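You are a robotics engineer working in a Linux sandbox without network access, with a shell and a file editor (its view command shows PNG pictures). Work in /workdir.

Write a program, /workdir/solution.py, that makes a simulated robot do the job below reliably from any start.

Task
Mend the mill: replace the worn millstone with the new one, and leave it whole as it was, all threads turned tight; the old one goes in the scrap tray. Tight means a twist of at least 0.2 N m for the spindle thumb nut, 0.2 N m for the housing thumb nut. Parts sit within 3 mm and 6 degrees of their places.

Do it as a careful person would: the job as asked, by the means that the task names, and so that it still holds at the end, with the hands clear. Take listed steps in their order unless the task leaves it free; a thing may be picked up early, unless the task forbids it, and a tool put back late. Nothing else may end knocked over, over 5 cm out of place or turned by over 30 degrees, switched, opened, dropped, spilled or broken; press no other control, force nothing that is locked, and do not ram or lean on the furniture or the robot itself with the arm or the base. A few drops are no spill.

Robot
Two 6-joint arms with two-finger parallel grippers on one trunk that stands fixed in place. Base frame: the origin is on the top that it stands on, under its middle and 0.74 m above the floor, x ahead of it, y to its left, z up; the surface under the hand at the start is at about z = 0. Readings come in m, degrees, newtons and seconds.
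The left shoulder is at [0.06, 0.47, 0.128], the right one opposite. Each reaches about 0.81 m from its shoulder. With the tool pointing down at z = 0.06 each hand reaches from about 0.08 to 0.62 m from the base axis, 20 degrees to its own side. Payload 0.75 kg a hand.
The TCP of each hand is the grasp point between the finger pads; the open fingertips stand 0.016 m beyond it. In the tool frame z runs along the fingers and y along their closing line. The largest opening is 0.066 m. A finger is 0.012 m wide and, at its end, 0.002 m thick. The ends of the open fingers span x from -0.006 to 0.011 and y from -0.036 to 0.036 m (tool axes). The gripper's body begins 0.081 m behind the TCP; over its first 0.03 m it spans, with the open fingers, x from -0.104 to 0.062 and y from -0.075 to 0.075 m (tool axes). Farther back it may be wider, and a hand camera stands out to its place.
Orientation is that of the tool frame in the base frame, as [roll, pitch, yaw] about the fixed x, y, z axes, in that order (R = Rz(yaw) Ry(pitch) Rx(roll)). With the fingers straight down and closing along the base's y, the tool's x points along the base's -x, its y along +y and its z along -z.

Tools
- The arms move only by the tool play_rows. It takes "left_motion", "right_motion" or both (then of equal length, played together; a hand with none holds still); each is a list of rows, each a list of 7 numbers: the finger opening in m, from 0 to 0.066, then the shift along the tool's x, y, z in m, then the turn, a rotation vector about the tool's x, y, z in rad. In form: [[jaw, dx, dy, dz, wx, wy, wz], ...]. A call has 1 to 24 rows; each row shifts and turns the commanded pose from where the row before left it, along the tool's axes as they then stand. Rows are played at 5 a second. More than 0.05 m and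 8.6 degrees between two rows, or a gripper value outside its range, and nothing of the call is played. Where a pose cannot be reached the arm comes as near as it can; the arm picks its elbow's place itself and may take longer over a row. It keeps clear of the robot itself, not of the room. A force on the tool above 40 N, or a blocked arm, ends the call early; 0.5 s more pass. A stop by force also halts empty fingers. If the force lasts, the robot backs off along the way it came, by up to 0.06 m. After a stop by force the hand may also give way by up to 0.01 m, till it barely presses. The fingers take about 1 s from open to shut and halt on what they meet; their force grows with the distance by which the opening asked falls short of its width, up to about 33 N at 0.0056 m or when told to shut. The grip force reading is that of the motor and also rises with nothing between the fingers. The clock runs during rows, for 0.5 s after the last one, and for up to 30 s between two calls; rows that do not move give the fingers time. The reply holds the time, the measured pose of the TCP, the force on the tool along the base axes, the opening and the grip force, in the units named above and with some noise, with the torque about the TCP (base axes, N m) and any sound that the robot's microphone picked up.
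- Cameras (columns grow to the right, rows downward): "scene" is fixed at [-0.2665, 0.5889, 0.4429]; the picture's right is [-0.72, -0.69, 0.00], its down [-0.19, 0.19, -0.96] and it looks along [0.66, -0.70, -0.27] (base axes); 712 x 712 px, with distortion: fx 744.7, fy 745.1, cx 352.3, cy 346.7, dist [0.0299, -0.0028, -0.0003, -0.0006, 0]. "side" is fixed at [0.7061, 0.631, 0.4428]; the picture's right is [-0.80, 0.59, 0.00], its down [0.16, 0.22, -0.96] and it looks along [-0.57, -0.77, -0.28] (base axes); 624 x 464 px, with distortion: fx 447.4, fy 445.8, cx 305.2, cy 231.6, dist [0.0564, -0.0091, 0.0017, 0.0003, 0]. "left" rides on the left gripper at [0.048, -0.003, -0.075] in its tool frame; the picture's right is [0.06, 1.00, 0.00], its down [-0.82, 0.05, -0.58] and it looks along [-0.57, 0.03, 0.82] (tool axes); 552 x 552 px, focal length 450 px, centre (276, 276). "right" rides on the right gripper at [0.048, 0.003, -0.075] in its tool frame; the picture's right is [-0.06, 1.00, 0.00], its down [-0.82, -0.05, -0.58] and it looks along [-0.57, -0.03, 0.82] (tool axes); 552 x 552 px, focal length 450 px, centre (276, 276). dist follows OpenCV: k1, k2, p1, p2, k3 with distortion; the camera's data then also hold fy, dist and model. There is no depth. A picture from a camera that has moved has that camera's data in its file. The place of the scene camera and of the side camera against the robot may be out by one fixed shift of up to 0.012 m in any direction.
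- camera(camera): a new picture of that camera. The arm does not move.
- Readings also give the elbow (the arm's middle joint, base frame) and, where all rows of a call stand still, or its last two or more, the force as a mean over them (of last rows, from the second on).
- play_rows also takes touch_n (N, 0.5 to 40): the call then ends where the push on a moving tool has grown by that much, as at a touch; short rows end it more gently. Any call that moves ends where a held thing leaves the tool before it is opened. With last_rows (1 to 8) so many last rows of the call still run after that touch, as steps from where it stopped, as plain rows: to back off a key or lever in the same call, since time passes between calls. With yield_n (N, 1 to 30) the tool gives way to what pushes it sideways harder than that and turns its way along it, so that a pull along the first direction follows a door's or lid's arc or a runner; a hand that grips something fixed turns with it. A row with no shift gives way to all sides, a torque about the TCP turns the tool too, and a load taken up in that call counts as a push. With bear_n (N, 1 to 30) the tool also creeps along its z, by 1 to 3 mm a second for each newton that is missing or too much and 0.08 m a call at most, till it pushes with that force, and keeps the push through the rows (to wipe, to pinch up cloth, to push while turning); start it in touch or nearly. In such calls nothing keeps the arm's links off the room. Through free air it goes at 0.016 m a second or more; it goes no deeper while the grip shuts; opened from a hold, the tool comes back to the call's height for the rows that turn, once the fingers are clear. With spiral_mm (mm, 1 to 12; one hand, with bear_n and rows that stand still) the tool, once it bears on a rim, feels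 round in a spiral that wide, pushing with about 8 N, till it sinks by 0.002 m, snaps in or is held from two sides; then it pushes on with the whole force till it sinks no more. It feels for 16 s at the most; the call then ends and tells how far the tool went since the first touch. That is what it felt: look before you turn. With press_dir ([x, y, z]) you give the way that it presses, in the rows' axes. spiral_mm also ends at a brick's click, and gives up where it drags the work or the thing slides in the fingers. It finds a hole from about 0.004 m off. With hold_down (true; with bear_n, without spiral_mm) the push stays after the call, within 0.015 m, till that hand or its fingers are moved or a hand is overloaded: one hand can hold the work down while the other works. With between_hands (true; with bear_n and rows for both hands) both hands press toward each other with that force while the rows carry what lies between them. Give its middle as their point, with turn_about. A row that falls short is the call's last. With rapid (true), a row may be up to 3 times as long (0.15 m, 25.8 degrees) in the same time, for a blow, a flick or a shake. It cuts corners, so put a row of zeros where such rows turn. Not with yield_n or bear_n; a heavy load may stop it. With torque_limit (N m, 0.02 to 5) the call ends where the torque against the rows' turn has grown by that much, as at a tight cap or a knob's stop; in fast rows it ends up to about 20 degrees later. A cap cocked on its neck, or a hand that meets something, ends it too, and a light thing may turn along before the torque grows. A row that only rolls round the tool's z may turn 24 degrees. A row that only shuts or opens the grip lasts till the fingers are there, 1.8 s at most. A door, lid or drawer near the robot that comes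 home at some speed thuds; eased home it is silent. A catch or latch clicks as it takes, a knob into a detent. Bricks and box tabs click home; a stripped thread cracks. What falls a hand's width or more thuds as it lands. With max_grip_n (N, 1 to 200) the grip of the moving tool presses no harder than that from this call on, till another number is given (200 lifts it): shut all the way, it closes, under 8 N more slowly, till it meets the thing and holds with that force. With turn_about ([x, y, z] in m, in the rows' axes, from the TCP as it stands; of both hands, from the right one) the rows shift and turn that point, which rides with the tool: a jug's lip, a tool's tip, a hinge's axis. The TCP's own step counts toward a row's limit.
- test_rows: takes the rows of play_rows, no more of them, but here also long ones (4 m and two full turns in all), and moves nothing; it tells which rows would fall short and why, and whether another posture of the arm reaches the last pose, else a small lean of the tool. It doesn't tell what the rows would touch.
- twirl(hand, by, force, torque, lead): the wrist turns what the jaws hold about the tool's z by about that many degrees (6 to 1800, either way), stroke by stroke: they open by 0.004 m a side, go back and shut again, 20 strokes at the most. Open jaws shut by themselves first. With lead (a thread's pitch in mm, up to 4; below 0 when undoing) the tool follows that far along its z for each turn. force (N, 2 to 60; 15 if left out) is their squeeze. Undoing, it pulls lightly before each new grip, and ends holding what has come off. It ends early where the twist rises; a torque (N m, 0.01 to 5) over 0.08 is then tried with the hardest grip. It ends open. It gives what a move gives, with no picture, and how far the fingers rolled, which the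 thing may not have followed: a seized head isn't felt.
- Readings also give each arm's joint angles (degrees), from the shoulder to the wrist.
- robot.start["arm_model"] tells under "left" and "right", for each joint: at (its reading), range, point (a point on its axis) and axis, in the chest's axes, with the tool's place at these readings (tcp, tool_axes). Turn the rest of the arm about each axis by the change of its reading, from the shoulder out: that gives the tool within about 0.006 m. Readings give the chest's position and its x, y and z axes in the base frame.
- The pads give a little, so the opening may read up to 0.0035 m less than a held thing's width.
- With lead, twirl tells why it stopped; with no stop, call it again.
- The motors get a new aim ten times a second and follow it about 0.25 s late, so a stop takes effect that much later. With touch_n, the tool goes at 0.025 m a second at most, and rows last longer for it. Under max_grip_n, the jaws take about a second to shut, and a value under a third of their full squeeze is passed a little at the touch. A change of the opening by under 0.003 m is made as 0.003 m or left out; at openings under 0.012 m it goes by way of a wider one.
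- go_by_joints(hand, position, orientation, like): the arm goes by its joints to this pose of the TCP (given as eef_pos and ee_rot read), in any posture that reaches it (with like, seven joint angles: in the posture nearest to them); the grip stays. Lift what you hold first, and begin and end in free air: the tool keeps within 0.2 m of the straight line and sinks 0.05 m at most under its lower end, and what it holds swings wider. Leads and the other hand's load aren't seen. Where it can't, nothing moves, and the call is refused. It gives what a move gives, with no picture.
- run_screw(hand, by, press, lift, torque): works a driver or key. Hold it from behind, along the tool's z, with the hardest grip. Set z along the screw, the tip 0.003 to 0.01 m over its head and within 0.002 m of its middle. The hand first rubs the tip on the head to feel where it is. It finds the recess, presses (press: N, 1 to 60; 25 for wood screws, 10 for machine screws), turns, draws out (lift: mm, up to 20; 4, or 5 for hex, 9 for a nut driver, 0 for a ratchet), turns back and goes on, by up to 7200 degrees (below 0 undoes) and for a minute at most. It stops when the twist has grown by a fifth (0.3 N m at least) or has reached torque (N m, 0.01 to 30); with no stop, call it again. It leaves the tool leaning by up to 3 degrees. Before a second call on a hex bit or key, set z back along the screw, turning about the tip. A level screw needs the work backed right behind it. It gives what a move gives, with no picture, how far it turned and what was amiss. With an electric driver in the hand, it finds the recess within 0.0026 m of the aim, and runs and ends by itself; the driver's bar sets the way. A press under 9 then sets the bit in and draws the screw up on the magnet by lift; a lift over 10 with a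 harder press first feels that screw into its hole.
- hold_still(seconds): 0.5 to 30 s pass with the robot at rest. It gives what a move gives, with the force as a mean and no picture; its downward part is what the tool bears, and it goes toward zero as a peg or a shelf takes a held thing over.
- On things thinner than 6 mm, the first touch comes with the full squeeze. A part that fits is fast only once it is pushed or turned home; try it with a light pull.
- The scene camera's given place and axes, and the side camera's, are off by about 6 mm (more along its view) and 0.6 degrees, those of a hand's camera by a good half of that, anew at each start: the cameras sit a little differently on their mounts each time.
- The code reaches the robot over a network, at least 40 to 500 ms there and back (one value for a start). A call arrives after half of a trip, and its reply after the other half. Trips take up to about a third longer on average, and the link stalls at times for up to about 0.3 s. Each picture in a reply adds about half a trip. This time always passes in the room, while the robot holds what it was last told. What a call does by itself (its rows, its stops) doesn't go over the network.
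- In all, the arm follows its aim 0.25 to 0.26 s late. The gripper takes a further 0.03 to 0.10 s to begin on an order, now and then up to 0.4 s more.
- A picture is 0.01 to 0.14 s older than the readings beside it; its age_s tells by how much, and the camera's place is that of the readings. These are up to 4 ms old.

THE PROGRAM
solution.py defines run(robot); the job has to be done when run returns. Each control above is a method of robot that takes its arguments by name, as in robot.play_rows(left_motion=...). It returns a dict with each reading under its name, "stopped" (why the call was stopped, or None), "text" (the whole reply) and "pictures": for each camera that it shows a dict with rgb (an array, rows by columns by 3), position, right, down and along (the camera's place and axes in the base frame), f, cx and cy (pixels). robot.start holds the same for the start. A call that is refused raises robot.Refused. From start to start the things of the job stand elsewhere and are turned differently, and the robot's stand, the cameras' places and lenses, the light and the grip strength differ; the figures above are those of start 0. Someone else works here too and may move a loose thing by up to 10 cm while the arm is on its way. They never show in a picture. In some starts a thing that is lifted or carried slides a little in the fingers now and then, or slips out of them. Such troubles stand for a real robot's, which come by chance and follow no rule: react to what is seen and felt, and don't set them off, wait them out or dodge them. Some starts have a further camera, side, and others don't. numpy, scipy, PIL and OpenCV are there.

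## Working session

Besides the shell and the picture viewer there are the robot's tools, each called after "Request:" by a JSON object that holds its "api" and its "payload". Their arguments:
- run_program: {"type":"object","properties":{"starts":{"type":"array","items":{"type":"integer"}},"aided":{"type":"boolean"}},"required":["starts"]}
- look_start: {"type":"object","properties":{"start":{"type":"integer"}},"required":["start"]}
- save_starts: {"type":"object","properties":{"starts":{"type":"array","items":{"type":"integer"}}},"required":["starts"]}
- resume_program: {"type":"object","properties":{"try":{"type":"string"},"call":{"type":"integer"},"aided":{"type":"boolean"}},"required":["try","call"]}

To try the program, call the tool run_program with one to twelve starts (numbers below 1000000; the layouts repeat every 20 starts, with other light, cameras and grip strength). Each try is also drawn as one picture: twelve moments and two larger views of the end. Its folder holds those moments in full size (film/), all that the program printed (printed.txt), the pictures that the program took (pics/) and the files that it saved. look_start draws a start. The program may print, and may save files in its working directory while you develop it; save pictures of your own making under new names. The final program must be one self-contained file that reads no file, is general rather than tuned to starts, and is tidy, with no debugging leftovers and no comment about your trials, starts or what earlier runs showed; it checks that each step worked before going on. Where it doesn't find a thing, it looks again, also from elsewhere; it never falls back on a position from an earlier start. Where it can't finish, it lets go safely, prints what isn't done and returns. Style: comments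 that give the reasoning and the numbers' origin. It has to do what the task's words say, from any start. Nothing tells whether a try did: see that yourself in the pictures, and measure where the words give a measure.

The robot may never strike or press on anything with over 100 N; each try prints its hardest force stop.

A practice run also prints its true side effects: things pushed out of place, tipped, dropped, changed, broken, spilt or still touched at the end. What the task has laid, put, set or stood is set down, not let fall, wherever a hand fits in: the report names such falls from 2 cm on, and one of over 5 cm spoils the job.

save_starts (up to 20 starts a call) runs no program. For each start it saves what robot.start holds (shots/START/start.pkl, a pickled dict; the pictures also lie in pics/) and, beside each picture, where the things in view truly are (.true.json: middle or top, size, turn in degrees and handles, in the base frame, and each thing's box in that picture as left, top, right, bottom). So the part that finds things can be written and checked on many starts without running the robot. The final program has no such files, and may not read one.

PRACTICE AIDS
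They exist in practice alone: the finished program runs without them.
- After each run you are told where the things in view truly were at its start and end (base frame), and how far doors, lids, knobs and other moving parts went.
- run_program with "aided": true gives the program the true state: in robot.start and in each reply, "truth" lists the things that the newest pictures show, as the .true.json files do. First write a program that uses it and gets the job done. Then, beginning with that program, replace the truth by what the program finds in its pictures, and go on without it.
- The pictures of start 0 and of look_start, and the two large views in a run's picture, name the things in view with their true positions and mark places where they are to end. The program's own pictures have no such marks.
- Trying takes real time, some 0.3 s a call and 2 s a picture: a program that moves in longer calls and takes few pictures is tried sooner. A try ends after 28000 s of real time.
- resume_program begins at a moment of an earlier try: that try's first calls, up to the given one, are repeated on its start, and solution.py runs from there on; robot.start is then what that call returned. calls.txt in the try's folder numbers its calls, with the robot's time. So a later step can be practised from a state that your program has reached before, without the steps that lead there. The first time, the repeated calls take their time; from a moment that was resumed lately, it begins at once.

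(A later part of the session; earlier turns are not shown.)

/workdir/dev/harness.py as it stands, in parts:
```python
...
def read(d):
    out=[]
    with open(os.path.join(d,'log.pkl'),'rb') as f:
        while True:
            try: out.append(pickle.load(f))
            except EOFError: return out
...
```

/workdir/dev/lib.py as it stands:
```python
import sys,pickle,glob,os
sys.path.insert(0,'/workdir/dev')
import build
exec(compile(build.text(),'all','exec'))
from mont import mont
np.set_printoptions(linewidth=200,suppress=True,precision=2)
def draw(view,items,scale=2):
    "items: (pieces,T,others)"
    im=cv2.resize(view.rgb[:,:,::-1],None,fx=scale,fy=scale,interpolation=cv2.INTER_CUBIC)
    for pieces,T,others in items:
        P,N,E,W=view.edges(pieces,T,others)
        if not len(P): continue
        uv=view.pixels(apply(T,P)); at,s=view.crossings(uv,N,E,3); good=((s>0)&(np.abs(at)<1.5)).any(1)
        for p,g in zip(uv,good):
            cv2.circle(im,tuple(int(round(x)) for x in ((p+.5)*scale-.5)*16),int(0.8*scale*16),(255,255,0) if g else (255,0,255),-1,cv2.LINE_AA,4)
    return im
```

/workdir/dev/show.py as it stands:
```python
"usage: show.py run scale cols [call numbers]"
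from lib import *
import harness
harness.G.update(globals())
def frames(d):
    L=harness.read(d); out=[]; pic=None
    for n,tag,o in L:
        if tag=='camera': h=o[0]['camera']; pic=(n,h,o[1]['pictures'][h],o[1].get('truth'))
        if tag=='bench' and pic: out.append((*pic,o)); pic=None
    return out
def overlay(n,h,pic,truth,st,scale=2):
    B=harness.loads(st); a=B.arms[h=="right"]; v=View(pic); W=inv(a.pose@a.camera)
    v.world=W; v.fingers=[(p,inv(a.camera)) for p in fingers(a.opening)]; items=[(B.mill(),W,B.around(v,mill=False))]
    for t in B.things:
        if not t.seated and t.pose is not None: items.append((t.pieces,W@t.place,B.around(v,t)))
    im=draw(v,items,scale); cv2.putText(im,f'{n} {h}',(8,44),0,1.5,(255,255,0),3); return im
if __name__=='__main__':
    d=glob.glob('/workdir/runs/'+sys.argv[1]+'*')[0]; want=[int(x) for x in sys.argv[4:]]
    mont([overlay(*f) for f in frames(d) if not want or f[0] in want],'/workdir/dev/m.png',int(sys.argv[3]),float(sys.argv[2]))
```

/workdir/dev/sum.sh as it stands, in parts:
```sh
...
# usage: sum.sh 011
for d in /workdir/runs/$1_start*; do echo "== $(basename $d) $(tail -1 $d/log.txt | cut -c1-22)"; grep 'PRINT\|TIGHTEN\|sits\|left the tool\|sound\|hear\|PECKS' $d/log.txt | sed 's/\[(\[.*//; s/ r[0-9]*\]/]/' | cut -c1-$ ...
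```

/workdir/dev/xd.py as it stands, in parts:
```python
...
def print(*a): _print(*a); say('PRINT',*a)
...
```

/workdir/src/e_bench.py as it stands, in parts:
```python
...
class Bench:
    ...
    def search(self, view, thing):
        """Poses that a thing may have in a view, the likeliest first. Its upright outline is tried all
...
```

```bash
cd /workdir; show(){ s=$1; n=$(grep -n "$2" runs/016_start$s/log.txt | head -1 | cut -d: -f1); echo "=== $s"; sed -n "$((n-$3)),$((n+$4))p" runs/016_start$s/log.txt | cut -c1-${5:-200} | grep -v "look . False 0.0 0 .*\]$"; }; show 77 "worn stone sticks" 12 1; show 76 "met something at the funnel" 14 2; show 76 "no hand can" 14 1; show 82 "met something" 24 3
```

```text
=== 77
[194 551s r1048] go l [-26. 384. 220.] err [-1.5  0.1 -0.2  0.4  0.5 -0.6] F [-5.3, 0.4, -3.9] 0.0421   
[195 555s r1052] go r [-14. -28. 183.] err [ 3.1 -0.9  0.3 -0.1  0.1 -0.2] F [-4.3, -8.5, -2.1] 0.0661   
[196 555s r1054] look r True 0.96 318 [ 0.   0.5  0.1 -0.1  0.1  0. ]
[197 558s r1056] go r [ -8. -17. 156.] err [ 2.9 -0.5 -0.6  0.   0.1 -0.2] F [0.7, -1.8, 1.4] 0.0661   
[198 558s r1057] look r True 0.96 351 [ 0.1  0.   0.3 -0.1 -0.   0. ]
[199 560s r1059] go r [ -7. -15. 152.] err [ 1.5  0.7  0.7  0.1 -0.5 -0.2] F [0.3, -0.3, 2.7] 0.0661   
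[200 563s r1062] go r [ -2.  -3. 125.] err [-0.1  1.   1.6  0.2 -0.3  0. ] F [-4.7, -8.7, -0.5] 0.0661 T  
[201 565s r1066] grip r 0 0.0553 32.7 [ 0.3  0.9 -0.6 -0.  -0.   0.4]
[202 567s r1071] go r [ -1.  -1. 133.] err [-0.3 -0.2 -1.6 -0.4  0.3  0.2] F [-1.1, -3.0, -5.0] 0.0553 L vs seat [-0.5  0.8  4.7] 
[203 570s r1078] go r [ -1.  -1. 166.] err [ 0.3 -0.8 -6.8 -1.   0.3  0.3] F [0.9, 1.3, -5.4] 0.0553 L vs seat [ 0.  -0.  32.6] 
[204 573s r1083] go r [ -1.  -1. 126.] err [ 1.3 -0.2  0.2 -0.2 -0.1  0.1] F [1.8, 0.6, 3.9] 0.0553 L vs seat [ 1.2  0.8 -0.4] 
[205 574s r1086] grip r 0.066 0.0661 0.0 [-0.4 -0.7 -0.1 -0.3  0.1 -0.1]
[205 574s r1086] PRINT Trouble: the worn stone sticks.
[206 576s r1087] grip r 0.066 0.0661 0.1 [0. 0. 0. 0. 0. 0.]
=== 76
[346 792s r1609] look r True 0.84 101 [-0.2 -0.   0.2 -0.   0.  -0. ]
[346 792s r1609] sits housing True 0.97 [-0.  -0.3 -0.   0.2  0.1 -0.6] [([0.315, -0.035, 0.13], -91.0, 0)]
[346 792s r1609] STEP 10 put_on ['right housing nut']
[346 792s r1609] choose right housing nut True None
[346 792s r1609] choose right housing nut False None
[346 792s r1609] choose funnel False ('right', -16, 50, 9)
[347 797s r1614] go r [  93. -439.  111.] err [-12.8  43.1  66.5   0.2  -4.    0.2] F [-10.3, 0.6, -1.4] 0.0339   
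[348 797s r1616] sight funnel [ -10.1 -381.2   27.2] -1.7 tilt 57 share 0.85 [([0.336, -0.419, 0.048], -90.0, 57)]
[349 798s r1618] go r [  69. -437.   90.] err [ 6.9 51.2 95.9  0.5 -3.4  0.4] F [11.2, -0.7, 0.1] 0.0198   
[350 798s r1619] sight funnel [ -10.  -381.6   27.3] -1.7 tilt 57 share 0.9 [([0.336, -0.419, 0.048], -90.0, 57)]
[351 800s r1621] go r [  66. -437.   87.] err [  9.5  52.6 101.7   0.5  -3.4   0.3] F [10.6, -0.1, 0.4] 0.0198   
[354 807s r1628] go r [  44. -435.   67.] err [16.3 28.9 68.9 -0.1 -3.3  0.7] F [0.1, 1.6, 2.6] 0.0198 T  
[354 807s r1628] PRINT Trouble: the fingers met something at the funnel.
[355 810s r1631] go r [ -29. -391.  220.] err [ 4.4 24.2 69.1  0.8 -4.5  0.8] F [5.2, 0.8, 4.4] 0.0198   
[356 814s r1636] go l [-62. 111. 260.] err [ 1.9 -0.8 -2.1 -0.3  0.4  0.2] F [-2.6, 6.9, -3.8] 0.0659   
=== 76
[395 882s r1728] grip l 0 0.0256 32.9 [-0.5 -0.1 -0.   0.3  0.1  0.2]
[396 883s r1731] go l [126. 391.  42.] err [-0.6  0.1 -0.1  0.1  0.4  0. ] F [0.1, -0.3, -4.5] 0.0256 L  
[397 885s r1733] go l [126. 391.  48.] err [ 0.1 -0.2 -0.6  0.1  0.4  0. ] F [1.8, 1.0, -4.3] 0.0256 L  
[398 885s r1734] look l False 0.0 0 [ 0. -0. -0.  0. -0. -0.] left housing nut 0.9 [ 0.1 -0.  -0.   0.2 -0.   0. ] at [125.8 391.6  26.9] tilt [ 0.5 -0.2] [([0.445, 0.354, 0.037], -72.0, 0), ([0.408, 
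[399 887s r1738] go l [131. 390.  80.] err [-0.6 -0.3 -0.2  0.3  0.6  0.2] F [0.8, 0.2, -4.6] 0.0256   
[400 887s r1738] look l False 0.0 0 [ 0. -0. -0.  0. -0. -0.] left housing nut 0.86 [ 0.   0.  -0.1 -0.1 -0.1  0. ] at [129.2 389.8  58.9] tilt [ 0.4 -0.3] [([0.449, 0.352, 0.068], -72.0, 1), ([0.408,
[401 889s r1741] go l [131. 390.  63.] err [ 0.5 -1.6  0.4 -0.1 -0.2 -0.3] F [0.8, 0.2, 3.1] 0.0256   
[402 892s r1746] go l [131. 390.  32.] err [ 0.5 -1.8  3.7 -0.2 -0.1  0.2] F [1.1, -1.8, 9.8] 0.0256 T  
[403 894s r1749] grip l 0.042300000000000004 0.0426 0.1 [-0.2  0.4 -2.6 -0.  -0.1 -0. ]
[404 895s r1751] go l [131. 389.  78.] err [0.3 0.2 0.2 0.1 0.1 0.4] F [0.8, 0.5, -6.0] 0.0426   
[405 895s r1751] sight left housing nut [131.4 388.2  14.1] -128.3 tilt 0 share 0.97 [([0.45, 0.351, 0.024], -72.0, 0), ([0.408, -0.349, 0.027], -45.0, 90)]
[405 895s r1751] choose right housing nut True None
[405 895s r1752] choose right housing nut False None
[405 895s r1752] PRINT Trouble: no hand can get at the right housing nut.
[406 900s r1756] go l [-62. 111. 260.] err [-0.2  0.6  0.3  0.4 -0.5 -0.1] F [-3.8, 7.6, -4.8] 0.0656   
=== 82
[376 772s r1553] go r [ -0.   3. 169.] err [ 0.2  0.1  9.9  1.1 -0.6  0. ] F [4.0, 8.6, 7.4] 0.0498 L vs seat [-0.7  5.  24.4] 
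[377 774s r1557] go r [  1.   1. 182.] err [ 0.3 -1.8 -0.2 -0.3  0.1 -0.1] F [-4.8, -7.9, -4.6] 0.0498  vs seat [-0.4 -0.5 27.8] 
[378 775s r1559] go r [  1.   1. 178.] err [ 1.5  0.1 -2.8 -0.  -0.2 -0.3] F [3.4, 4.6, 1.6] 0.0498  vs seat [ 1.   1.6 21.1] 
[379 777s r1565] go r [  1.   1. 169.] err [ 0.4  0.1  6.2  0.5 -0.4 -0. ] F [7.0, 10.4, 5.6] 0.0498 L vs seat [ 0.   2.1 20.7] 
[380 792s r1619] play_rows {'bear_n': 3, 'spiral_mm': 12, 'press_dir': [0.05888107691377551, -0.05240501479217019, 0.9968885259677266]} | the right tool went since the first touch: [-0.0003, -0.0061, 
[380 792s r1619] FEEL housing [0.  2.1 0.7] [  0.8  -0.2 -14.3] 15s calls 1 [0.0, -0.4, -1.0] stopped in row 2 (right hand): it sank and bears again, or is held from two sides; the com
[381 794s r1626] play_rows {'touch_n': 12} | stopped in row 6 (right hand): the force on the tool changed by as much as was asked; the commanded pose now lies on the row's line, as far along as the to
[381 794s r1626] go r [  2.   1. 152.] err [ 0.1 -2.   0.3 -0.   0.   0. ] F [2.1, 3.4, 0.7] 0.0498 T vs seat [ 0.7 -0.6 -1.6] stopped in row 6 (right hand): the force on the tool changed
[383 796s r1635] grip r 0.066 0.0657 0.0 [ 0.2 -0.3 -0.  -0.1 -0.1 -0. ]
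[384 798s r1637] go r [ -0.  -3. 197.] err [-1.2 -0.6 -4.3 -0.6  0.5  0. ] F [-1.8, -2.7, -4.4] 0.0657   
[385 798s r1638] look r True 0.79 74 [ 0.1 -0.7  0.  -0.  -0.   0.1]
[385 798s r1638] sits housing True 0.98 [ 0.3 -0.6 -0.3  0.3 -0.2 -0.5] [([0.315, -0.035, 0.13], -91.0, 0)]
[385 798s r1638] STEP 10 put_on ['right housing nut']
[385 798s r1638] choose right housing nut True None
[385 798s r1638] choose right housing nut False ('right', -21, 43, 135)
[387 803s r1644] go r [ 117. -404.   75.] err [ -7.8  27.1 121.5  -0.5  -3.6   0.6] F [1.7, -0.1, 3.5] 0.0566   
[388 803s r1645] sight right housing nut [  74.9 -393.2   34.2] 20.6 tilt 178 share 0.93 [([0.445, 0.353, 0.024], -64.0, 0), ([0.388, -0.427, 0.024], 102.0, 180)]
[389 804s r1646] go r [ 102. -399.   51.] err [  3.   25.6 151.8  -0.   -5.6   0.6] F [0.4, -1.0, -4.3] 0.0428   
[390 804s r1647] sight right housing nut [  74.7 -393.1   33.8] 11.7 tilt 178 share 0.93 [([0.445, 0.353, 0.024], -64.0, 0), ([0.388, -0.427, 0.024], 102.0, 180)]
[391 805s r1648] go r [  98. -398.   47.] err [  5.4  25.9 160.   -0.1  -6.8   0.8] F [3.4, 0.3, -2.3] 0.0428   
[394 815s r1659] go r [  80. -395.   30.] err [13.9 12.4 80.9 -0.2 -4.7  0.7] F [1.8, 0.2, 2.4] 0.0428 T  
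[394 815s r1659] PRINT Trouble: the fingers met something at the right housing nut.
[395 818s r1662] go r [ -23. -409.  220.] err [-7.2 11.9 72.7 -0.  -5.5 -0. ] F [4.1, -0.3, 4.9] 0.0428   
[396 821s r1666] go l [-59. 111. 260.] err [-0.3 -0.8 -2.7 -0.2  0.9  0.2] F [-3.1, 6.2, -2.8] 0.0659   
[397 821s r1667] look l True 0.7 200 [-0.6 -0.3 -0.3  0.1  0.   0.3]
```

```bash
cd /workdir; show(){ s=$1; n=$(grep -n "$2" runs/016_start$s/log.txt | head -1 | cut -d: -f1); echo "=== $s"; sed -n "$((n-$3)),$((n+$4))p" runs/016_start$s/log.txt | cut -c1-${5:-200} | grep -v "look . False 0.0 0 .*\]$"; }; show 79 "gripped anew" 34 3 220; show 80 "did not get hold" 16 8; grep "DROP" runs/016_start*/log.txt | cut -c6-120
```

```text
=== 79
[284 642s r1245] sight spindle nut [-55.1 300.9  20.7] -107.5 tilt 49 share 0.82 [([0.266, 0.364, 0.026], 23.0, 49)]
[285 644s r1247] go l [-36. 297.  66.] err [ 0.8 -0.2  0.1 -0.1 -0.3 -0.1] F [0.8, -2.0, 3.4] 0.0421   
[286 644s r1248] sight spindle nut [-54.7 301.   21.2] -107.7 tilt 48 share 0.88 [([0.266, 0.364, 0.026], 23.0, 49)]
[287 645s r1250] go l [-38. 298.  61.] err [ 0.8  0.9 -1.8  0.2  0.   0.3] F [1.1, 0.9, 4.1] 0.0421   
[288 648s r1252] go l [-43. 299.  38.] err [ 0.5  0.3 -0.4  0.  -0.2 -0.1] F [1.2, 0.2, 2.7] 0.0421 T  
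[289 649s r1254] grip l 0 0.0256 33.3 [-1.  -0.2 -0.6 -0.   0.4 -0.2]
[290 650s r1257] go l [-44. 299.  44.] err [-0.5 -1.3  1.5  0.   0.1  0.1] F [0.6, 1.0, -6.8] 0.0256 L  
[291 652s r1259] go l [-44. 299.  50.] err [-0.6  0.2  1.9  0.1 -0.  -0.5] F [-0.5, -1.7, -5.0] 0.0256 L  
[293 656s r1265] go l [-55. 312.  78.] err [ 1.  -1.1  4.7 -0.3 -0.8 -0.2] F [3.2, -2.9, 1.9] 0.0256   
[295 658s r1268] go l [-55. 312.  61.] err [ 0.5  0.8 -1.1  0.1  0.1  0.1] F [1.1, 1.8, 3.1] 0.0256   
[296 661s r1276] play_rows {'touch_n': 12} | stopped in row 12 (left hand): the force on the tool changed by as much as was asked; the commanded pose now lies on the row's line, as far along as the tool got
[296 661s r1276] go l [-55. 312.  30.] err [ 2.5 -0.9  3.2 -0.2 -0.7  0.1] F [1.1, 0.7, 0.2] 0.0256 T  stopped in row 12 (left hand): the force on the tool changed
[297 662s r1281] go l [-55. 312.  30.] err [ 2.9 -1.7  3.4 -0.4 -0.8 -0. ] F [-3.4, 0.2, 10.9] 0.0256 L  
[298 663s r1285] grip l 0.042300000000000004 0.0419 0.0 [ 1.   3.  -0.8  0.2  0.1  0.8]
[299 664s r1287] go l [-75. 324.  69.] err [ 16.4  -9.3 -29.7   0.2   0.6  -0.4] F [3.6, -2.8, -1.8] 0.0425   
[300 664s r1288] sight spindle nut [-47.4 308.3  14.7] -123.5 tilt 0 share 0.96 [([0.268, 0.373, 0.023], -4.0, 0)]
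[300 664s r1288] choose spindle nut True ('left', 0, 0, 0)
[301 667s r1291] go l [-47. 308.  89.] err [  2.3  -2.8 -26.    0.3   1.8  -0.5] F [-4.8, 2.6, -1.1] 0.0565   
[302 667s r1292] sight spindle nut [-46.6 308.   14.5] -123.5 tilt 0 share 0.86 [([0.268, 0.373, 0.023], -4.0, 0)]
[303 669s r1293] go l [-47. 308.  58.] err [ 3.  -1.5 -8.7 -0.2 -0.1 -0.2] F [2.1, -1.8, 2.6] 0.0425   
[304 669s r1294] sight spindle nut [-46.7 307.9  14.4] -123.5 tilt 0 share 0.9 [([0.268, 0.373, 0.023], -4.0, 0)]
[305 670s r1295] go l [-47. 308.  53.] err [ 0.2 -0.1 -6.3 -0.   0.3  0.2] F [3.1, 0.1, -0.1] 0.0425   
[306 673s r1299] go l [-47. 308.  35.] err [-0.6  0.3 -5.6  0.4  0.6  0.5] F [0.1, 0.8, 4.5] 0.0425 T  
[307 674s r1305] grip l 0 0.0254 32.9 [-0.3 -0.7  0.1 -0.  -0.  -0.5]
[308 675s r1310] go l [-48. 307.  37.] err [-0.7  0.3 -4.2  0.3  0.5  0.1] F [-0.4, -0.6, -5.2] 0.0254 L  
[309 677s r1312] go l [-48. 307.  43.] err [-0.9  1.3 -3.6  0.6  0.6 -0.2] F [-0.3, 1.2, -4.5] 0.0254 L  
[310 677s r1313] PRINT Trouble: the spindle nut has to be gripped anew.
[310 677s r1319] PRINT Trouble: there is no room for the spindle nut.
[310 677s r1326] PRINT Trouble: there is no room for the spindle nut.
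[310 677s r1332] PRINT Trouble: there is no room for the spindle nut.
=== 80
[276 582s r1132] choose spindle nut True None
[276 582s r1132] choose spindle nut False ('left', 31, 13, 34)
[278 586s r1149] go l [-33. 291.  94.] err [-17.6  21.1 -54.7  -0.1 -47.8 -31.4] F [-3.1, 2.4, 2.5] 0.0554   
[279 586s r1151] sight spindle nut [-46.8 284.7  19.7] -98.2 tilt 56 share 0.68 [([0.27, 0.354, 0.026], 160.0, 61)]
[279 586s r1151] choose spindle nut True None
[279 586s r1151] choose spindle nut False ('left', 47, 11, 45)
[280 589s r1159] go l [-24. 291.  95.] err [-34.6  14.4 -53.7   4.3 -52.7 -52.2] F [1.9, -3.3, 1.9] 0.0561   
[281 589s r1159] look l False 1.0 16 [-0. -0.  0.  0.  0.  0.]
[281 589s r1160] sight spindle nut [-53.2 285.6  19.3] -99.9 tilt 54 share 0.77 [([0.268, 0.353, 0.026], 168.0, 53)]
[282 590s r1162] go l [-36. 288.  65.] err [-22.5  18.  -24.7   1.6 -50.7 -50.1] F [3.0, 0.3, -0.6] 0.0421   
[283 590s r1162] sight spindle nut [-54.8 286.   20.3] -100.0 tilt 53 share 0.83 [([0.268, 0.353, 0.026], 168.0, 53)]
[284 591s r1163] go l [-40. 288.  61.] err [-19.2  18.  -21.    1.7 -49.4 -50. ] F [2.8, -1.2, -0.2] 0.0421   
[285 592s r1164] go l [-43. 288.  36.] err [-15.3  17.9   4.4   1.7 -49.4 -50. ] F [2.8, -0.9, 0.3] 0.0421 T  
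[286 594s r1166] grip l 0 0.0 23.2 [-1.1 -0.2 -1.1 -0.2  0.3 -0.2]
[286 594s r1166] PRINT Trouble: the fingers did not get hold of the spindle nut.
[287 594s r1167] grip l 0.012 0.012 0.1 [ 0.6 -0.2  0.4  0.2 -0.3 -0.3]
[288 595s r1168] go l [-87. 315.  74.] err [ 27.9  -9.5 -33.   -0.1  -0.3   0. ] F [2.8, -1.5, 1.6] 0.012   
[289 596s r1171] play_rows {} | stops so far: 1, the hardest at 40 N / stopped in row 3 (left hand): the force on the tool passed its limit at 40 N (the readings are from after the stop); the commande
[289 596s r1171] go l [-77. 115. 260.] err [  20.4  189.3 -222.2   -3.   -20.1   21.6] F [1.6, -0.7, 1.5] 0.0465   stopped in row 3 (left hand): the force on the tool passed i
[289 596s r1171] PRINT Trouble: the left arm met something on its way.
[290 597s r1174] grip l 0.066 0.0649 0.1 [ 1.9  2.7  2.   0.3 -0.5  0.9]
[291 598s r1177] go l [-82. 316.  74.] err [ 24.2 -10.8 -33.9  -0.2   0.9  -0.4] F [5.6, -0.2, 0.2] 0.0653   
[292 602s r1183] go l [-77. 115. 260.] err [  4.2  -5.2 -36.    0.6   4.8  -2.1] F [-2.6, 4.4, -3.3] 0.0658   
016_start74/log.txt:[68 177s r373] DROP left housing nut [-29. 349.  68.] 16
016_start74/log.txt:[171 467s r962] DROP spindle nut [ -7. 308.  88.] 37
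016_start75/log.txt:[68 157s r340] DROP left housing nut [ 77. 346.  65.] 11
016_start75/log.txt:[166 403s r857] DROP spindle nut [  35. -316.   99.] 30
016_start76/log.txt:[34 78s r171] DROP funnel [ -36. -375.   66.] 6
016_start76/log.txt:[120 334s r674] DROP right housing nut [  71. -318.   88.] 36
016_start77/log.txt:[68 179s r365] DROP left housing nut [-28. 351.  83.] 34
016_start77/log.txt:[118 338s r675] DROP right housing nut [  70. -352.   94.] 30
016_start78/log.txt:[124 293s r604] DROP housing [ 47. 191.  95.] 5
016_start78/log.txt:[207 480s r927] DROP new stone [-88. 160.  82.] 8
016_start79/log.txt:[68 160s r337] DROP left housing nut [-27. 351.  94.] 27
016_start79/log.txt:[172 442s r908] DROP spindle nut [-36. 279.  81.] 20
016_start80/log.txt:[68 157s r345] DROP left housing nut [-21. 351.  70.] 32
016_start80/log.txt:[168 396s r808] DROP spindle nut [-36. 271.  82.] 27
016_start81/log.txt:[68 186s r377] DROP left housing nut [-24. 350.  98.] 24
016_start82/log.txt:[102 240s r514] DROP right housing nut [  76. -348.   70.] 12
016_start82/log.txt:[167 399s r820] DROP spindle nut [  77. -312.   78.] 11
016_start83/log.txt:[104 270s r559] DROP right housing nut [  72. -350.   67.] 25
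016_start83/log.txt:[204 511s r968] DROP new stone [-86. 250.  70.] 2
016_start84/log.txt:[34 82s r170] DROP funnel [ -44. -384.   69.] 13
016_start84/log.txt:[166 471s r931] DROP spindle nut [  32. -323.   87.] 21
016_start85/log.txt:[35 80s r165] DROP funnel [ -38. -379.   81.] 3
```

```bash
cd /workdir; for s in 74 75 76 77 78 80 82 83 84; do echo "== $s"; grep "FEEL\|BIAS\|TIGHTEN\|sits" runs/016_start$s/log.txt | sed 's/stopped in row 2 ([a-z]* hand)://; s/; the com.*//; s/\[(\[.*//; s/ r[0-9]*\]/]/' | cut -c1-150; done 2>&1 | head -150
```

```text
== 74
[218 566s] BIAS new stone [-2.5 -1.9  0. ]
[238 599s] sits new stone True 0.93 [-0.3 -0.5  1.   0.1  0.2  0.3] 
[248 615s] BIAS spindle nut [1.4 2.9 0. ]
[296 727s] TIGHTEN spindle nut 0.341
[299 730s] sits spindle nut True 0.93 [ 0.2  0.5 -1.2 -0.   0.4 -0.1] 
[309 749s] BIAS housing [-1.4  2.9  0. ]
[331 793s] FEEL housing [-1.1  2.3 -0.4] [  0.3  -0.4 -18.4] 5s calls 1 [2.7, -2.6, 3.4]  it sank and bears again, or is held from two sides
[337 801s] sits housing True 0.93 [ 0.5  1.1 -0.8 -0.2 -0.2 -0.4] 
[348 821s] BIAS right housing nut [2.3 2.2 0. ]
[367 860s] FEEL right housing nut [3.  0.9 0.2] [ 0.  -1.3 -7.9] 6s calls 1 [0.1, 0.7, 3.1]  it sank and bears again, or is held from two sides
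[426 977s] TIGHTEN right housing nut 0.39
[429 980s] sits right housing nut True 0.95 [-0.1 -0.6  0.4  0.6  0.5 -0.1] 
== 75
[216 494s] BIAS new stone [ 3.  -1.1  0. ]
[235 530s] FEEL new stone [ 1.9 -2.8 -0.1] [ -0.4   1.2 -32.1] 9s calls 1 [2.7, -6.9, 1.0]  it sank and bears again, or is held from two sides
[239 533s] sits new stone True 0.93 [-0.8  1.1  0.9  0.1 -0.   0.4] 
[301 624s] BIAS spindle nut [ 0.1 -3.2  0. ]
[354 730s] TIGHTEN spindle nut 0.358
[357 733s] sits spindle nut True 0.8 [ 0.2 -0.4  0.6  0.6 -0.3  0. ] 
[367 747s] BIAS housing [-3.2  0.3  0. ]
[389 782s] FEEL housing [-1.8  0.2  0.1] [-3.1  1.3 -5.8] 6s calls 1 [3.9, 6.9, 4.9]  it sank and bears again, or is held from two sides
[402 814s] FEEL housing [-3.7  1.   0.4] [ 0.6  3.  -6.3] 13s calls 1 [1.5, 2.5, 2.3]  it sank and bears again, or is held from two sides
[416 848s] FEEL housing [-2.9  0.6  1.6] [ 5.4  2.8 -3.3] 18s calls 2 [-1.2, -2.2, -0.2]  the force on the tool changed by as much as was asked; the 
[429 880s] FEEL housing [-6.   1.7  3.8] [ -1.7   2.  -17.8] 16s calls 1 [-3.0, -3.8, -2.7]  it sank and bears again, or is held from two sides
[435 885s] sits housing True 0.46 [ 0.3  0.8 -0.4 -0.4  0.6 -0.4] 
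[445 901s] BIAS right housing nut [2.7 1.7 0. ]
[464 939s] FEEL right housing nut [ 3.5  1.9 -0.4] [ 0.8  1.  -2. ] 10s calls 1 [2.0, 3.5, 3.9]  it sank and bears again, or is held from two sides
[473 956s] FEEL right housing nut [ 2.9  1.8 -0.5] [ 0.5  0.5 -8.6] 6s calls 1 [0.5, 1.1, 4.0]  it sank and bears again, or is held from two sides
[529 1057s] TIGHTEN right housing nut 0.191
[566 1094s] TIGHTEN right housing nut 0.297
[603 1132s] TIGHTEN right housing nut 0.255
[638 1167s] TIGHTEN right housing nut 0.334
[641 1170s] sits right housing nut True 0.93 [-0.1  0.   0.7  0.6 -0.3  0.1] 
== 76
[220 558s] BIAS new stone [-2.2  2.3  0. ]
[232 578s] sits new stone True 0.94 [-0.7  1.1  0.3 -0.  -0.6 -0.2] 
[243 595s] BIAS spindle nut [-0.7 -3.1  0. ]
[306 718s] TIGHTEN spindle nut 0.405
[309 722s] sits spindle nut True 0.81 [ 0.1 -0.3 -0.5  0.4  0.1 -0.1] 
[319 737s] BIAS housing [-2.9  1.3  0. ]
[341 787s] FEEL housing [-2.8  1.5  3.2] [  1.3   0.1 -17.9] 16s calls 1 [1.5, 1.0, 1.6]  it sank and bears again, or is held from two sides
[346 792s] sits housing True 0.97 [-0.  -0.3 -0.   0.2  0.1 -0.6] 
== 77
[280 734s] BIAS new stone [-1.1  3.   0. ]
[306 783s] sits new stone True 0.98 [-0.2  0.9  1.1  0.3 -0.2  0.3] 
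[316 799s] BIAS spindle nut [-2.4  2.1  0. ]
[376 927s] TIGHTEN spindle nut 0.342
[379 931s] sits spindle nut True 0.91 [-0.3 -0.5 -0.5  0.4 -0.1 -0. ] 
[389 950s] BIAS housing [ 0.  -3.2  0. ]
[411 994s] FEEL housing [ 0.  -3.7  3.7] [ 2.4 -3.3 -1.4] 5s calls 1 [2.4, -4.2, 4.5]  it sank and bears again, or is held from two sides
[420 1013s] FEEL housing [-0.1 -4.9  3.9] [  1.6  -0.6 -19.6] 5s calls 1 [0.3, -2.0, 0.1]  it sank and bears again, or is held from two sides
[426 1020s] sits housing True 0.91 [ 0.1 -0.8  0.3  0.  -0.8  0.2] 
== 78
[237 532s] BIAS new stone [-3.1 -0.6  0. ]
[257 561s] sits new stone True 0.96 [-0.6  0.   0.9  0.1  0.3  0.7] 
[267 575s] BIAS spindle nut [ 2.2 -2.4  0. ]
[286 615s] FEEL spindle nut [ 2.8 -2.5  0.4] [ 3.1 -3.1 -4.7] 11s calls 1 [-0.3, -0.9, 1.4]  it sank and bears again, or is held from two sides
[297 641s] FEEL spindle nut [ 1.6 -1.4 -1. ] [ 0.7  0.5 -4.8] 12s calls 1 [-1.3, 0.1, 2.6]  it sank and bears again, or is held from two sides
[356 753s] TIGHTEN spindle nut 0.353
[359 756s] sits spindle nut True 0.92 [ 0.3  0.6  0.1 -0.7  0.2  0. ] 
[369 771s] BIAS housing [0.4 3.2 0. ]
[391 816s] FEEL housing [1.2 3.  3.5] [  2.    1.8 -21.3] 12s calls 1 [-0.2, -0.6, -0.8]  it sank and bears again, or is held from two sides
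[395 820s] sits housing True 0.91 [ 0.8  0.6  0.  -0.2 -0.2  0. ] 
[406 839s] BIAS right housing nut [-2.7  1.7  0. ]
[425 884s] FEEL right housing nut [-2.8  1.5 -0.9] [-0.4  0.1 -8.8] 16s calls 1 [-4.0, -7.1, -3.1]  it sank and bears again, or is held from two sides
[476 987s] TIGHTEN right housing nut 0.336
[479 990s] sits right housing nut True 0.91 [-0.2 -0.2 -0.3  0.4 -0.6  0.1] 
[490 1007s] BIAS left housing nut [ 2.6 -1.9  0. ]
[509 1042s] FEEL left housing nut [ 1.  -0.4 -1.6] [ 0.  -0.4 -8.3] 6s calls 1 [-0.1, -1.8, 3.9]  it sank and bears again, or is held from two sides
[563 1145s] TIGHTEN left housing nut 0.428
[566 1148s] sits left housing nut True 0.95 [-0.4  0.   0.6  0.1 -0.  -0.1] 
[576 1161s] BIAS funnel [-2.  -0.3  0. ]
[604 1204s] sits funnel True 0.77 [ 0.2 -0.1 -0.7  0.   0.4  0. ] 
== 80
[215 481s] BIAS new stone [2.5 2.  0. ]
[234 520s] FEEL new stone [1.9 3.  0.2] [  0.8   0.2 -32. ] 13s calls 1 [1.0, -0.1, 2.2]  it sank and bears again, or is held from two sides
[238 523s] sits new stone True 0.95 [ 0.6 -0.2  1.   0.2 -0.1  0.5] 
[360 706s] BIAS spindle nut [-3.  1.  0.]
[421 818s] TIGHTEN spindle nut 0.353
[424 821s] sits spindle nut True 0.9 [-0.4  0.4 -0.5 -0.3 -0.1 -0.1] 
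[434 834s] BIAS housing [ 3.2 -0.5  0. ]
[456 883s] FEEL housing [ 8.2 -0.2 -1.2] [  0.6  -2.5 -21.5] 16s calls 1 [-1.0, 2.7, -2.3]  it sank and bears again, or is held from two sides
[460 886s] sits housing True 0.94 [ 0.1 -0.1  0.2 -0.2 -0.4 -0.4] 
[471 903s] BIAS right housing nut [ 3.1 -0.9  0. ]
[491 949s] FEEL right housing nut [ 3.1 -1.3 -0.3] [ 2.1  3.7 -0.5] 18s calls 2 [-2.2, -4.9, -0.9]  the force on the tool changed by as much as was as
[551 1057s] TIGHTEN right housing nut 0.35
[554 1060s] sits right housing nut True 0.92 [-0.2 -0.   0.8  0.2 -0.  -0.1] 
[601 1130s] BIAS left housing nut [2.7 1.8 0. ]
[620 1161s] FEEL left housing nut [ 0.6 -0.1 -2.2] [ 0.1 -0.2 -8.4] 3s calls 1 [-0.1, 0.3, 1.7]  it sank and bears again, or is held from two sides
[659 1247s] TIGHTEN left housing nut 0.33
[662 1250s] sits left housing nut True 0.93 [-0.2  0.2  0.3 -0.4 -0.1 -0. ] 
[672 1263s] BIAS funnel [-1.8  0.8  0. ]
[707 1322s] BIAS funnel [-1.8  0.8  0. ]
[742 1380s] BIAS funnel [-1.8  0.8  0. ]
[754 1398s] sits funnel True 0.9 [-0.3 -0.   0.1 -0.4 -0.  -0.4] 
== 82
[217 489s] BIAS new stone [2.3 2.2 0. ]
[237 518s] sits new stone True 0.95 [ 0.4  0.6  0.8 -0.  -0.1  0.6] 
[283 593s] BIAS spindle nut [-0.8 -3.1  0. ]
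[327 689s] TIGHTEN spindle nut 0.361
[330 692s] sits spindle nut True 0.84 [-0.6  0.3  0.2 -0.1 -0.3 -0. ] 
[340 706s] BIAS housing [0.3 3.2 0. ]
[362 747s] FEEL housing [0.2 3.4 3.9] [-2.7  0.2 -2.1] 10s calls 1 [-2.8, -4.8, -3.2]  it sank and bears again, or is held from two sides
[371 766s] FEEL housing [0.5 3.7 3.8] [ 5.7  3.1 -1.3] 8s calls 1 [1.2, 1.5, 0.8]  it sank and bears again, or is held from two sides
[380 792s] FEEL housing [0.  2.1 0.7] [  0.8  -0.2 -14.3] 15s calls 1 [0.0, -0.4, -1.0]  it sank and bears again, or is held from two sides
[385 798s] sits housing True 0.98 [ 0.3 -0.6 -0.3  0.3 -0.2 -0.5] 
[454 911s] BIAS right housing nut [3.1 0.9 0. ]
[473 948s] FEEL right housing nut [ 4.4  0.6 -0.1] [ 0.2 -0.2 -8.1] 9s calls 1 [-3.0, -3.5, -2.0]  it sank and bears again, or is held from two sides
[526 1049s] TIGHTEN right housing nut 0.391
[529 1052s] sits right housing nut True 0.9 [-0.3 -0.2  1.4  0.3 -0.3  0. ] 
[540 1068s] BIAS left housing nut [0.7 3.1 0. ]
[560 1112s] FEEL left housing nut [ 1.9  5.2 -0.9] [-5.5  7.4 -0.7] 18s calls 2 [-1.4, 1.4, 2.4]  the force on the tool changed by as much as was aske
[569 1135s] FEEL left housing nut [ 0.6  3.6 -0.6] [ 0.5 -0.4 -8.4] 11s calls 1 [1.4, -1.1, 4.0]  it sank and bears again, or is held from two sides
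[615 1229s] TIGHTEN left housing nut 0.338
[618 1232s] sits left housing nut True 0.93 [-0.3  0.2  0.9 -0.3  0.   0. ] 
[629 1247s] BIAS funnel [ 0.6 -1.9  0. ]
[641 1265s] sits funnel True 0.64 [ 0.3 -0.6 -0.4  0.   0.  -0. ] 
== 83
[234 568s] BIAS new stone [-3.  -1.1  0. ]
[253 621s] FEEL new stone [-2.7 -1.2 -0.3] [ -0.5  -0.2 -32.2] 21s calls 1 [2.2, -4.3, 2.9]  it sank and bears again, or is held from two sides
[257 625s] sits new stone True 0.93 [-0.9 -0.1  0.7  0.1 -0.   0.7] 
[268 644s] BIAS spindle nut [1.1 3.  0. ]
[287 686s] FEEL spindle nut [ 1.4  1.9 -1.7] [ 1.2  1.1 -5.3] 10s calls 1 [-1.2, -3.6, 0.8]  it sank and bears again, or is held from two sides
[337 790s] TIGHTEN spindle nut 0.363
[340 793s] sits spindle nut True 0.85 [0.3 0.3 0.5 0.3 0.2 0. ] 
[350 810s] BIAS housing [-2.6  1.9  0. ]
[372 854s] FEEL housing [-6.2  2.5 -0.1] [ -4.9   0.  -11. ] 9s calls 1 [0.9, 2.2, 2.1]  it sank and bears again, or is held from two sides
[377 860s] sits housing True 0.98 [-0.2 -0.3 -0.2  0.   0.1 -0.3] 
[406 913s] BIAS right housing nut [-1.6 -2.8  0. ]
[476 1048s] TIGHTEN right housing nut 0.347
[479 1051s] sits right housing nut True 0.91 [-0.  -0.2  1.   0.4 -0.3  0.1] 
[490 1070s] BIAS left housing nut [2.3 2.2 0. ]
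[509 1119s] FEEL left housing nut [3.1 2.2 0. ] [ 0.3  0.5 -7.7] 17s calls 1 [-2.0, 3.0, -0.7]  it sank and bears again, or is held from two sides
[555 1225s] TIGHTEN left housing nut 0.381
[558 1228s] sits left housing nut True 0.93 [ 0.   0.2  0.6 -0.4  0.  -0.1] 
[569 1247s] BIAS funnel [-1.9  0.6  0. ]
[640 1364s] sits funnel True 0.65 [-0.3 -0.3 -0.3 -0.3 -0.3  0.1] 
== 84
[216 577s] BIAS new stone [ 1.9 -2.6  0. ]
[235 619s] FEEL new stone [ 2.5 -3.2  0.7] [ -0.6   0.9 -31.3] 9s calls 1 [1.3, -3.3, 3.0]  it sank and bears again, or is held from two sides
[241 627s] sits new stone True 0.94 [-0.3  0.6  1.3  0.4 -0.1  0.2] 
[273 688s] BIAS spindle nut [ 2.1 -2.4  0. ]
[292 732s] FEEL spindle nut [ 1.4 -1.5  0.2] [-0.1  0.5 -4.3] 10s calls 1 [-1.6, -1.8, 0.5]  it sank and bears again, or is held from two sides
[326 823s] TIGHTEN spindle nut 0.363
[329 826s] sits spindle nut True 0.88 [-0.2  0.2 -0.2 -0.1 -0.2 -0. ] 
[339 843s] BIAS housing [ 0.4 -3.2  0. ]
[361 890s] FEEL housing [ 2.1 -2.7  3.6] [  2.5   1.  -22.4] 9s calls 1 [4.0, 7.7, 5.0]  it sank and bears again, or is held from two sides
[365 894s] sits housing True 0.97 [ 0.1 -1.1  0.2  0.  -0.1  0.3] 
[394 947s] BIAS right housing nut [-0.4 -3.2  0. ]
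```

```bash
cd /workdir; n=$(grep -n "STEP 9" runs/016_start75/log.txt | head -1 | cut -d: -f1); sed -n "$((n+8)),$((n+95))p" runs/016_start75/log.txt | grep "look\|FEEL\|sits\| L vs" | sed 's/ r[0-9]*\]/]/' | cut -c1-210
```

```text
[367 747s] look r False 0.0 0 [-0.  0.  0. -0.  0. -0.] housing 0.97 [-0.   0.1 -0.4 -0.4  0.3  0. ] at [ -88.8 -213.7   24.8] tilt [0.2 0.5] [([0.225, -0.248, 0.056], -90.0, 1)]
[369 750s] look r True 0.91 173 [ 0.3 -0.5  0.2 -0.2  0.1  0. ] housing 0.95 [-0.1 -0.   4.4  0.1 -0.2  2. ] at [-153.5   -3.4  147.1] tilt [0.  0.8] [([0.161, -0.037, 0.179], -92.0, 1)]
[371 753s] look r True 0.71 48 [-0.7  0.2  0.1  0.1  0.   0.1] housing 0.9 [ 0.1 -0.1 -0.   0.1  0.1 -0.1] at [-36.5   0.8 153. ] tilt [0.3 0.4] [([0.278, -0.034, 0.184], -89.0, 1)]
[374 756s] look r False 0.0 0 [ 0.1 -0.  -0.   0.  -0.  -0. ] housing 0.96 [ 0.1 -0.1  0.   0.1  0.1  0.1] at [ -3.3   2.3 127.1] tilt [0.5 0.4] [([0.312, -0.032, 0.158], -90.0, 1)]
[377 761s] go r [ -2.   0. 176.] err [ 0.1 -0.2  9.6  1.  -0.6 -0.4] F [6.1, 12.2, 6.5] 0.0496 L vs seat [-2.4  1.3 24.1] 
[380 766s] go r [ -3.   0. 176.] err [ 0.6  1.2  5.2  0.6 -0.2 -0.1] F [4.1, 9.8, 11.2] 0.0496 L vs seat [-2.5  1.7 19.7] 
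[382 767s] look r False 0.0 0 [ 0. -0. -0.  0. -0. -0.] housing 0.96 [-0.  -0.5 -0.2  0.6 -0.   0.1] at [ -3.6  -2.3 131.4] tilt [0.  0.7] [([0.311, -0.036, 0.162], -90.0, 1)]
[385 772s] go r [ -3.  -0. 176.] err [-0.8  0.7  9.5  1.  -0.4 -0.2] F [5.1, 13.2, 7.2] 0.0496 L vs seat [-3.7  1.7 24. ] 
[388 777s] go r [ -3.  -0. 176.] err [ 1.1  0.1  5.6  0.4 -0.5 -0. ] F [7.4, 10.6, 3.8] 0.0496 L vs seat [-1.8  0.2 20.1] 
[389 782s] FEEL housing [-1.8  0.2  0.1] [-3.1  1.3 -5.8] 6s calls 1 [3.9, 6.9, 4.9] stopped in row 2 (right hand): it sank and bears again, or is held from two sides; the com
[391 786s] go r [ -2.   1. 163.] err [-1.5  2.4  7.   0.8 -0.5  0.5] F [-4.1, -6.5, 3.6] 0.0504 L vs seat [-4.1  4.   9.3] 
[392 786s] look r False 0.63 17 [ 0.1 -0.  -0.   0.  -0.  -0. ] housing 0.97 [-2.  -5.  -3.4  6.  -3.   1.8] at [ -1.9  -0.9 111.5] tilt [-3.6  5.1] [([0.31, -0.033, 0.143], -92.0, 7)]
[393 789s] go r [ -4.   3. 183.] err [-0.5 -1.3 -4.7 -0.7  0.6 -0.1] F [-5.9, -11.4, -7.1] 0.05 L vs seat [-3.  -3.  20.3] 
[395 790s] look r False 1.0 22 [ 0. -0. -0.  0. -0. -0.] housing 0.96 [-1.   2.1  1.  -2.6 -1.3  0.2] at [ -2.5   1.3 122.9] tilt [-0.6 -1.7] [([0.311, -0.034, 0.154], -91.0, 2)]
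[398 796s] go r [ -1.  -1. 173.] err [-0.8  1.6  5.9  0.6 -0.2  0.3] F [5.9, 9.8, 10.8] 0.0496 L vs seat [-4.2  1.8 20.4] 
[401 800s] go r [ -1.  -1. 173.] err [-0.3  0.8  5.9  0.5 -0.2  0.1] F [6.2, 12.2, 7.3] 0.0496 L vs seat [-3.7  1.  20.4] 
[402 814s] FEEL housing [-3.7  1.   0.4] [ 0.6  3.  -6.3] 13s calls 1 [1.5, 2.5, 2.3] stopped in row 2 (right hand): it sank and bears again, or is held from two sides; the com
[404 817s] go r [  1.   1. 167.] err [ 0.2 -0.2  7.   0.3 -0.5  0.9] F [-0.9, -3.7, 9.7] 0.05 L vs seat [-0.6  1.7 14.7] 
[405 817s] look r False 1.0 16 [ 0. -0. -0.  0. -0. -0.] housing 0.97 [ 2.1 -1.9 -1.9  2.2  0.3  3.8] at [ -2.4  -0.5 115.6] tilt [-0.   2.2] [([0.312, -0.034, 0.147], -93.0, 2)]
[406 818s] go r [  1.   1. 182.] err [ 1.  -0.3 -7.  -0.8  0.5 -0.6] F [-7.0, -13.4, -8.5] 0.0496 L vs seat [-2.  -1.6 18. ] 
[408 820s] look r False 1.0 21 [ 0.  0. -0.  0. -0. -0.] housing 0.94 [-0.1  1.6  0.7 -2.  -0.2 -0.1] at [ -2.3   1.5 122.1] tilt [ 0.8 -1. ] [([0.313, -0.034, 0.153], -91.0, 1)]
[411 825s] go r [  0.  -1. 172.] err [ 0.2  0.6  5.6  0.5 -0.6  0.2] F [5.7, 8.3, 10.6] 0.0496 L vs seat [-2.6  0.3 20.1] 
[414 830s] go r [ -0.  -1. 172.] err [ 0.4  0.8  7.1  0.5 -0.5 -0.2] F [5.8, 11.1, 7.7] 0.0492 L vs seat [-2.9  0.6 21.6] 
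[416 848s] FEEL housing [-2.9  0.6  1.6] [ 5.4  2.8 -3.3] 18s calls 2 [-1.2, -2.2, -0.2] stopped in row 2 (right hand): the force on the tool changed by as much as was asked; the 
[418 851s] go r [  5.   1. 168.] err [ 1.8 -0.1  6.5 -0.3  0.1  0.1] F [1.6, 1.6, 10.9] 0.0484 L vs seat [ 2.9  1.2 16.5] 
[419 851s] look r False 0.0 0 [ 0.  0. -0.  0. -0. -0.] housing 0.61 [ 4.5  0.8 -3.1 -0.7  5.  -6.2] at [ -1.5   1.2 118.9] tilt [4.7 0.1] [([0.315, -0.033, 0.15], -97.0, 5)]
[420 853s] go r [  7.   1. 179.] err [ 0.1  0.7 -4.7 -1.   0.8  0.8] F [-5.0, -7.2, -3.2] 0.048 L vs seat [-2.1  0.8 20.4] 
[422 854s] look r False 0.0 0 [ 0. -0. -0.  0. -0. -0.] housing 0.62 [-0.7  0.9 -0.2 -1.1 -0.8 -0.3] at [ -0.8   0.6 125. ] tilt [ 0.4 -0.3] [([0.314, -0.034, 0.156], -103.0, 0)]
[425 859s] go r [ -0.  -1. 169.] err [ 0.  -0.3  8.3  0.4 -0.3 -0.1] F [5.8, 9.4, 6.5] 0.048 L vs seat [-3.5 -0.9 22.7] 
[428 864s] go r [ -1.  -0. 169.] err [-1.4  1.1  9.3  0.7 -0.4  0.1] F [3.1, 6.2, 13.4] 0.048 L vs seat [-6.   1.7 23.8] 
[429 880s] FEEL housing [-6.   1.7  3.8] [ -1.7   2.  -17.8] 16s calls 1 [-3.0, -3.8, -2.7] stopped in row 2 (right hand): it sank and bears again, or is held from two sides; the com
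[431 882s] go r [  1.   1. 152.] err [ 3.2 -0.4  2.6  0.3 -0.4 -0.8] F [6.7, 11.7, 5.5] 0.048 L vs seat [1.2 1.  0.6] 
[432 882s] look r False 0.0 0 [ 0. -0. -0.  0. -0. -0.] housing 0.64 [-0.5  0.5 -0.3 -0.5 -0.1 -0.4] at [ 1.7  1.5 99.9] tilt [-0.6 -0.8] [([0.315, -0.033, 0.131], -105.0, 1)]
[435 885s] look r True 0.85 86 [-0.4 -0.2  0.1 -0.   0.  -0.1]
[435 885s] sits housing True 0.46 [ 0.3  0.8 -0.4 -0.4  0.6 -0.4] [([0.316, -0.033, 0.13], -105.0, 0)]
[437 890s] look r False 0.0 0 [ 0.1  0.  -0.1  0.  -0.   0. ]
```

```bash
cd /workdir/dev; cat > t42.py <<'E'
import glob,re,numpy as np
R=[]
for f in sorted(glob.glob('/workdir/runs/01[1-6]_*/log.txt')):
    L=open(f).read().split('\n'); step=''
    for i,l in enumerate(L):
        if 'STEP' in l: step=l.split('STEP')[1].strip()
        if re.search(r'grip . 0 ',l):
            g=[x for x in L[i+1:i+5] if ' go ' in x][:2]
            if len(g)==2 and all(re.search(r'0\.\d+ L',x) for x in g):
                e=[[float(v) for v in re.search(r'err \[([^\]]*)\]',x).group(1).split()] for x in g]
                R.append((step[2:].strip()[:40],f.split('/')[-2],l.split()[4],e[0][2],e[1][2]))
for s in sorted({r[0] for r in R}):
    a=np.array([r[3:] for r in R if r[0]==s]); print(s,len(a),'first',np.percentile(a[:,0],[0,10,50]).round(1),'second',np.percentile(a[:,1],[0,10,50]).round(1))
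print([r[1:] for r in R if r[4]<-5 or r[3]<-4.5])
E
python3 t42.py; grep -h "choose worn" ../runs/01[46]_*/log.txt | sed 's/.*choose//' | sort | uniq -c
```

```text
put_on ['funnel'] 36 first [-2.  -1.4  0. ] second [-1.9 -0.9 -0.2]
put_on ['housing'] 39 first [-4.  -3.5 -1.3] second [-5.  -3.5 -1.2]
put_on ['left housing nut'] 38 first [-2.8 -1.8  0.6] second [-2.4 -1.6  0.6]
put_on ['new stone'] 45 first [-2.  -0.7  0.2] second [-1.4 -0.8  0.1]
put_on ['right housing nut'] 55 first [-3.8 -2.2 -0.6] second [-3.7 -1.8 -0.8]
put_on ['spindle nut'] 54 first [-4.2 -1.   0.5] second [-3.6 -0.7  0.6]
scrap ['worn stone'] 55 first [-5.  -2.7 -0.6] second [-7.2 -5.3 -1.4]
take_off ['funnel'] 49 first [-2.7 -1.6 -0.2] second [-3.  -1.   0.2]
take_off ['housing'] 45 first [-5.2 -3.6 -1.5] second [-5.2 -4.6 -2.3]
[('012_start65', 'r', -5.2, -2.3), ('014_start109', 'l', -5.1, -4.1), ('014_start66', 'r', -5.0, 1.0), ('016_start74', 'r', 0.4, -6.1), ('016_start76', 'r', -4.8, -5.2), ('016_start77', 'l', -3.1, -5.2), ('016_start77', 'r', -1.6, -6.8), ('016_start77', 'r', -3.8, -7.1), ('016_start77', 'r', -1.6, -5.6), ('016_start81', 'r', -2.5, -7.2), ('016_start83', 'r', 0.1, -5.4)]
      5  worn stone True ('right', 0, 0, 0)
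      3  worn stone True ('right', 0, 17, 17)
      5  worn stone True ('right', 0, 26, 26)
      2  worn stone right 40 0
      1  worn stone right 41 0
      1  worn stone right 42 0
      4  worn stone right 60 0
      1  worn stone right 61 0
      1  worn stone right 63 0.3
      5  worn stone right 64 0.3
      1  worn stone right 65 0.3
```

```bash
cd /workdir; sed -n '46,75p' runs/016_start85/log.txt | cut -c1-220; cd dev; python3 show.py 016_start85 0.35 3 39 41 43 45 47 49 2>&1 | tail -3
```

```text
[35 80s r165] DROP funnel [ -38. -379.   81.] 3
[36 82s r170] grip r 0.066 0.0656 0.1 [ 0.3  0.2 -1.4  0.1  0.2  0. ]
[37 84s r172] PRINT Trouble: the funnel was dropped for practice.
[38 86s r174] go r [ -32. -398.  220.] err [-0.9 -0.1 -1.  -0.3  0.  -0.3] F [-3.7, -0.9, -3.4] 0.0656   
[39 90s r178] go l [-65. 122. 260.] err [ 2.1 -1.6  2.1 -0.2 -0.1  0.5] F [-2.8, 6.7, -3.2] 0.0659   
[40 90s r179] look l True 0.83 274 [ 0.3  0.5  0.5 -0.1 -0.1 -0. ]
[41 94s r183] go l [-27. 472. 263.] err [ 1.1  0.  -1.6  0.2  0.6 -0.3] F [-5.2, -0.5, -5.3] 0.0659   
[42 97s r186] go r [ -72. -114.  260.] err [ 1.4  0.1  0.1 -0.  -0.1 -0.2] F [-3.0, -4.8, -4.6] 0.0656   
[43 97s r187] look r True 0.83 273 [ 0.2  0.3 -0.3  0.2  0.1 -0. ]
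[44 100s r191] go r [ -32. -398.  260.] err [-0.1 -0.9  0.5 -0.2  0.4  0.3] F [-4.1, 0.1, -4.0] 0.0656   
[45 103s r194] go l [-123.  260.  260.] err [ 2.6 -1.7 -0.  -0.  -0.2  0.1] F [-2.7, 4.1, -4.3] 0.0659   
[46 103s r195] look l True 0.84 230 [-0.2  0.3  0.2  0.   0.   0. ]
[46 103s r204] search funnel [([0.267, -0.472, 0.042], -43.0, 70)]
[46 103s r204] sight new stone [-121.7  230.4   15.3] -0.0 tilt 0 share 0.97 [([0.193, 0.195, 0.024], 131.0, 0)]
[47 112s r213] go l [ -8. 325. 260.] err [-0.2  0.3 -1.2 -0.   0.1  0.1] F [-5.1, 3.4, -3.8] 0.0659   
[48 112s r214] look l False 0.0 0 [ 0.1 -0.1 -0.2  0.   0.  -0. ]
[48 112s r229] search funnel [([0.267, -0.472, 0.042], -43.0, 70)]
[49 123s r238] go l [-28. 472. 259.] err [-3.7  0.3  0.8 -0.1 -0.4 -0.4] F [4.0, -2.7, 3.8] 0.0659   
[50 125s r242] go r [-130. -250.  260.] err [-0.1  1.5 -0.7  0.3  0.1 -0.3] F [-1.5, -3.2, -3.3] 0.0656   
[51 125s r243] look r True 0.87 245 [-0.3  0.2  0.5  0.  -0.1  0.2]
[51 125s r254] search funnel [([0.267, -0.472, 0.042], -43.0, 70)]
[52 135s r263] go r [ -12. -310.  260.] err [ 1.7  0.1  0.6 -0.1 -0.2  0.1] F [-4.7, -2.3, -3.9] 0.0656   
[53 135s r264] look r False 0.0 0 [ 0.1 -0.1 -0.1 -0.   0.1 -0.1]
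[53 135s r277] search funnel [  59. -174.   34.   -0.   57.] [([0.267, -0.472, 0.042], -43.0, 70)]
[54 146s r286] go r [  61. -182.  170.] err [-0.8  0.1  1.8  0.1 -0.1 -0. ] F [-5.8, -4.3, -2.5] 0.0656   
[55 146s r288] look r True 1.0 46 [ 0.4  0.5  0.2  0.1  0.  -0.1]
[55 146s r290] sight funnel [  62.8 -152.    34.4] -0.2 tilt 59 share 0.49 [([0.267, -0.472, 0.042], -43.0, 70)]
[56 151s r295] go r [-115. -394.  260.] err [-2.5 -0.1  0.3  0.1 -0.2 -0.1] F [2.7, 2.5, 2.3] 0.0656   
[57 151s r295] look r False 0.0 0 [-0.  -0.2 -0.1 -0.1  0.   0. ]
[57 151s r307] search funnel [([0.267, -0.472, 0.042], -43.0, 70)]
```

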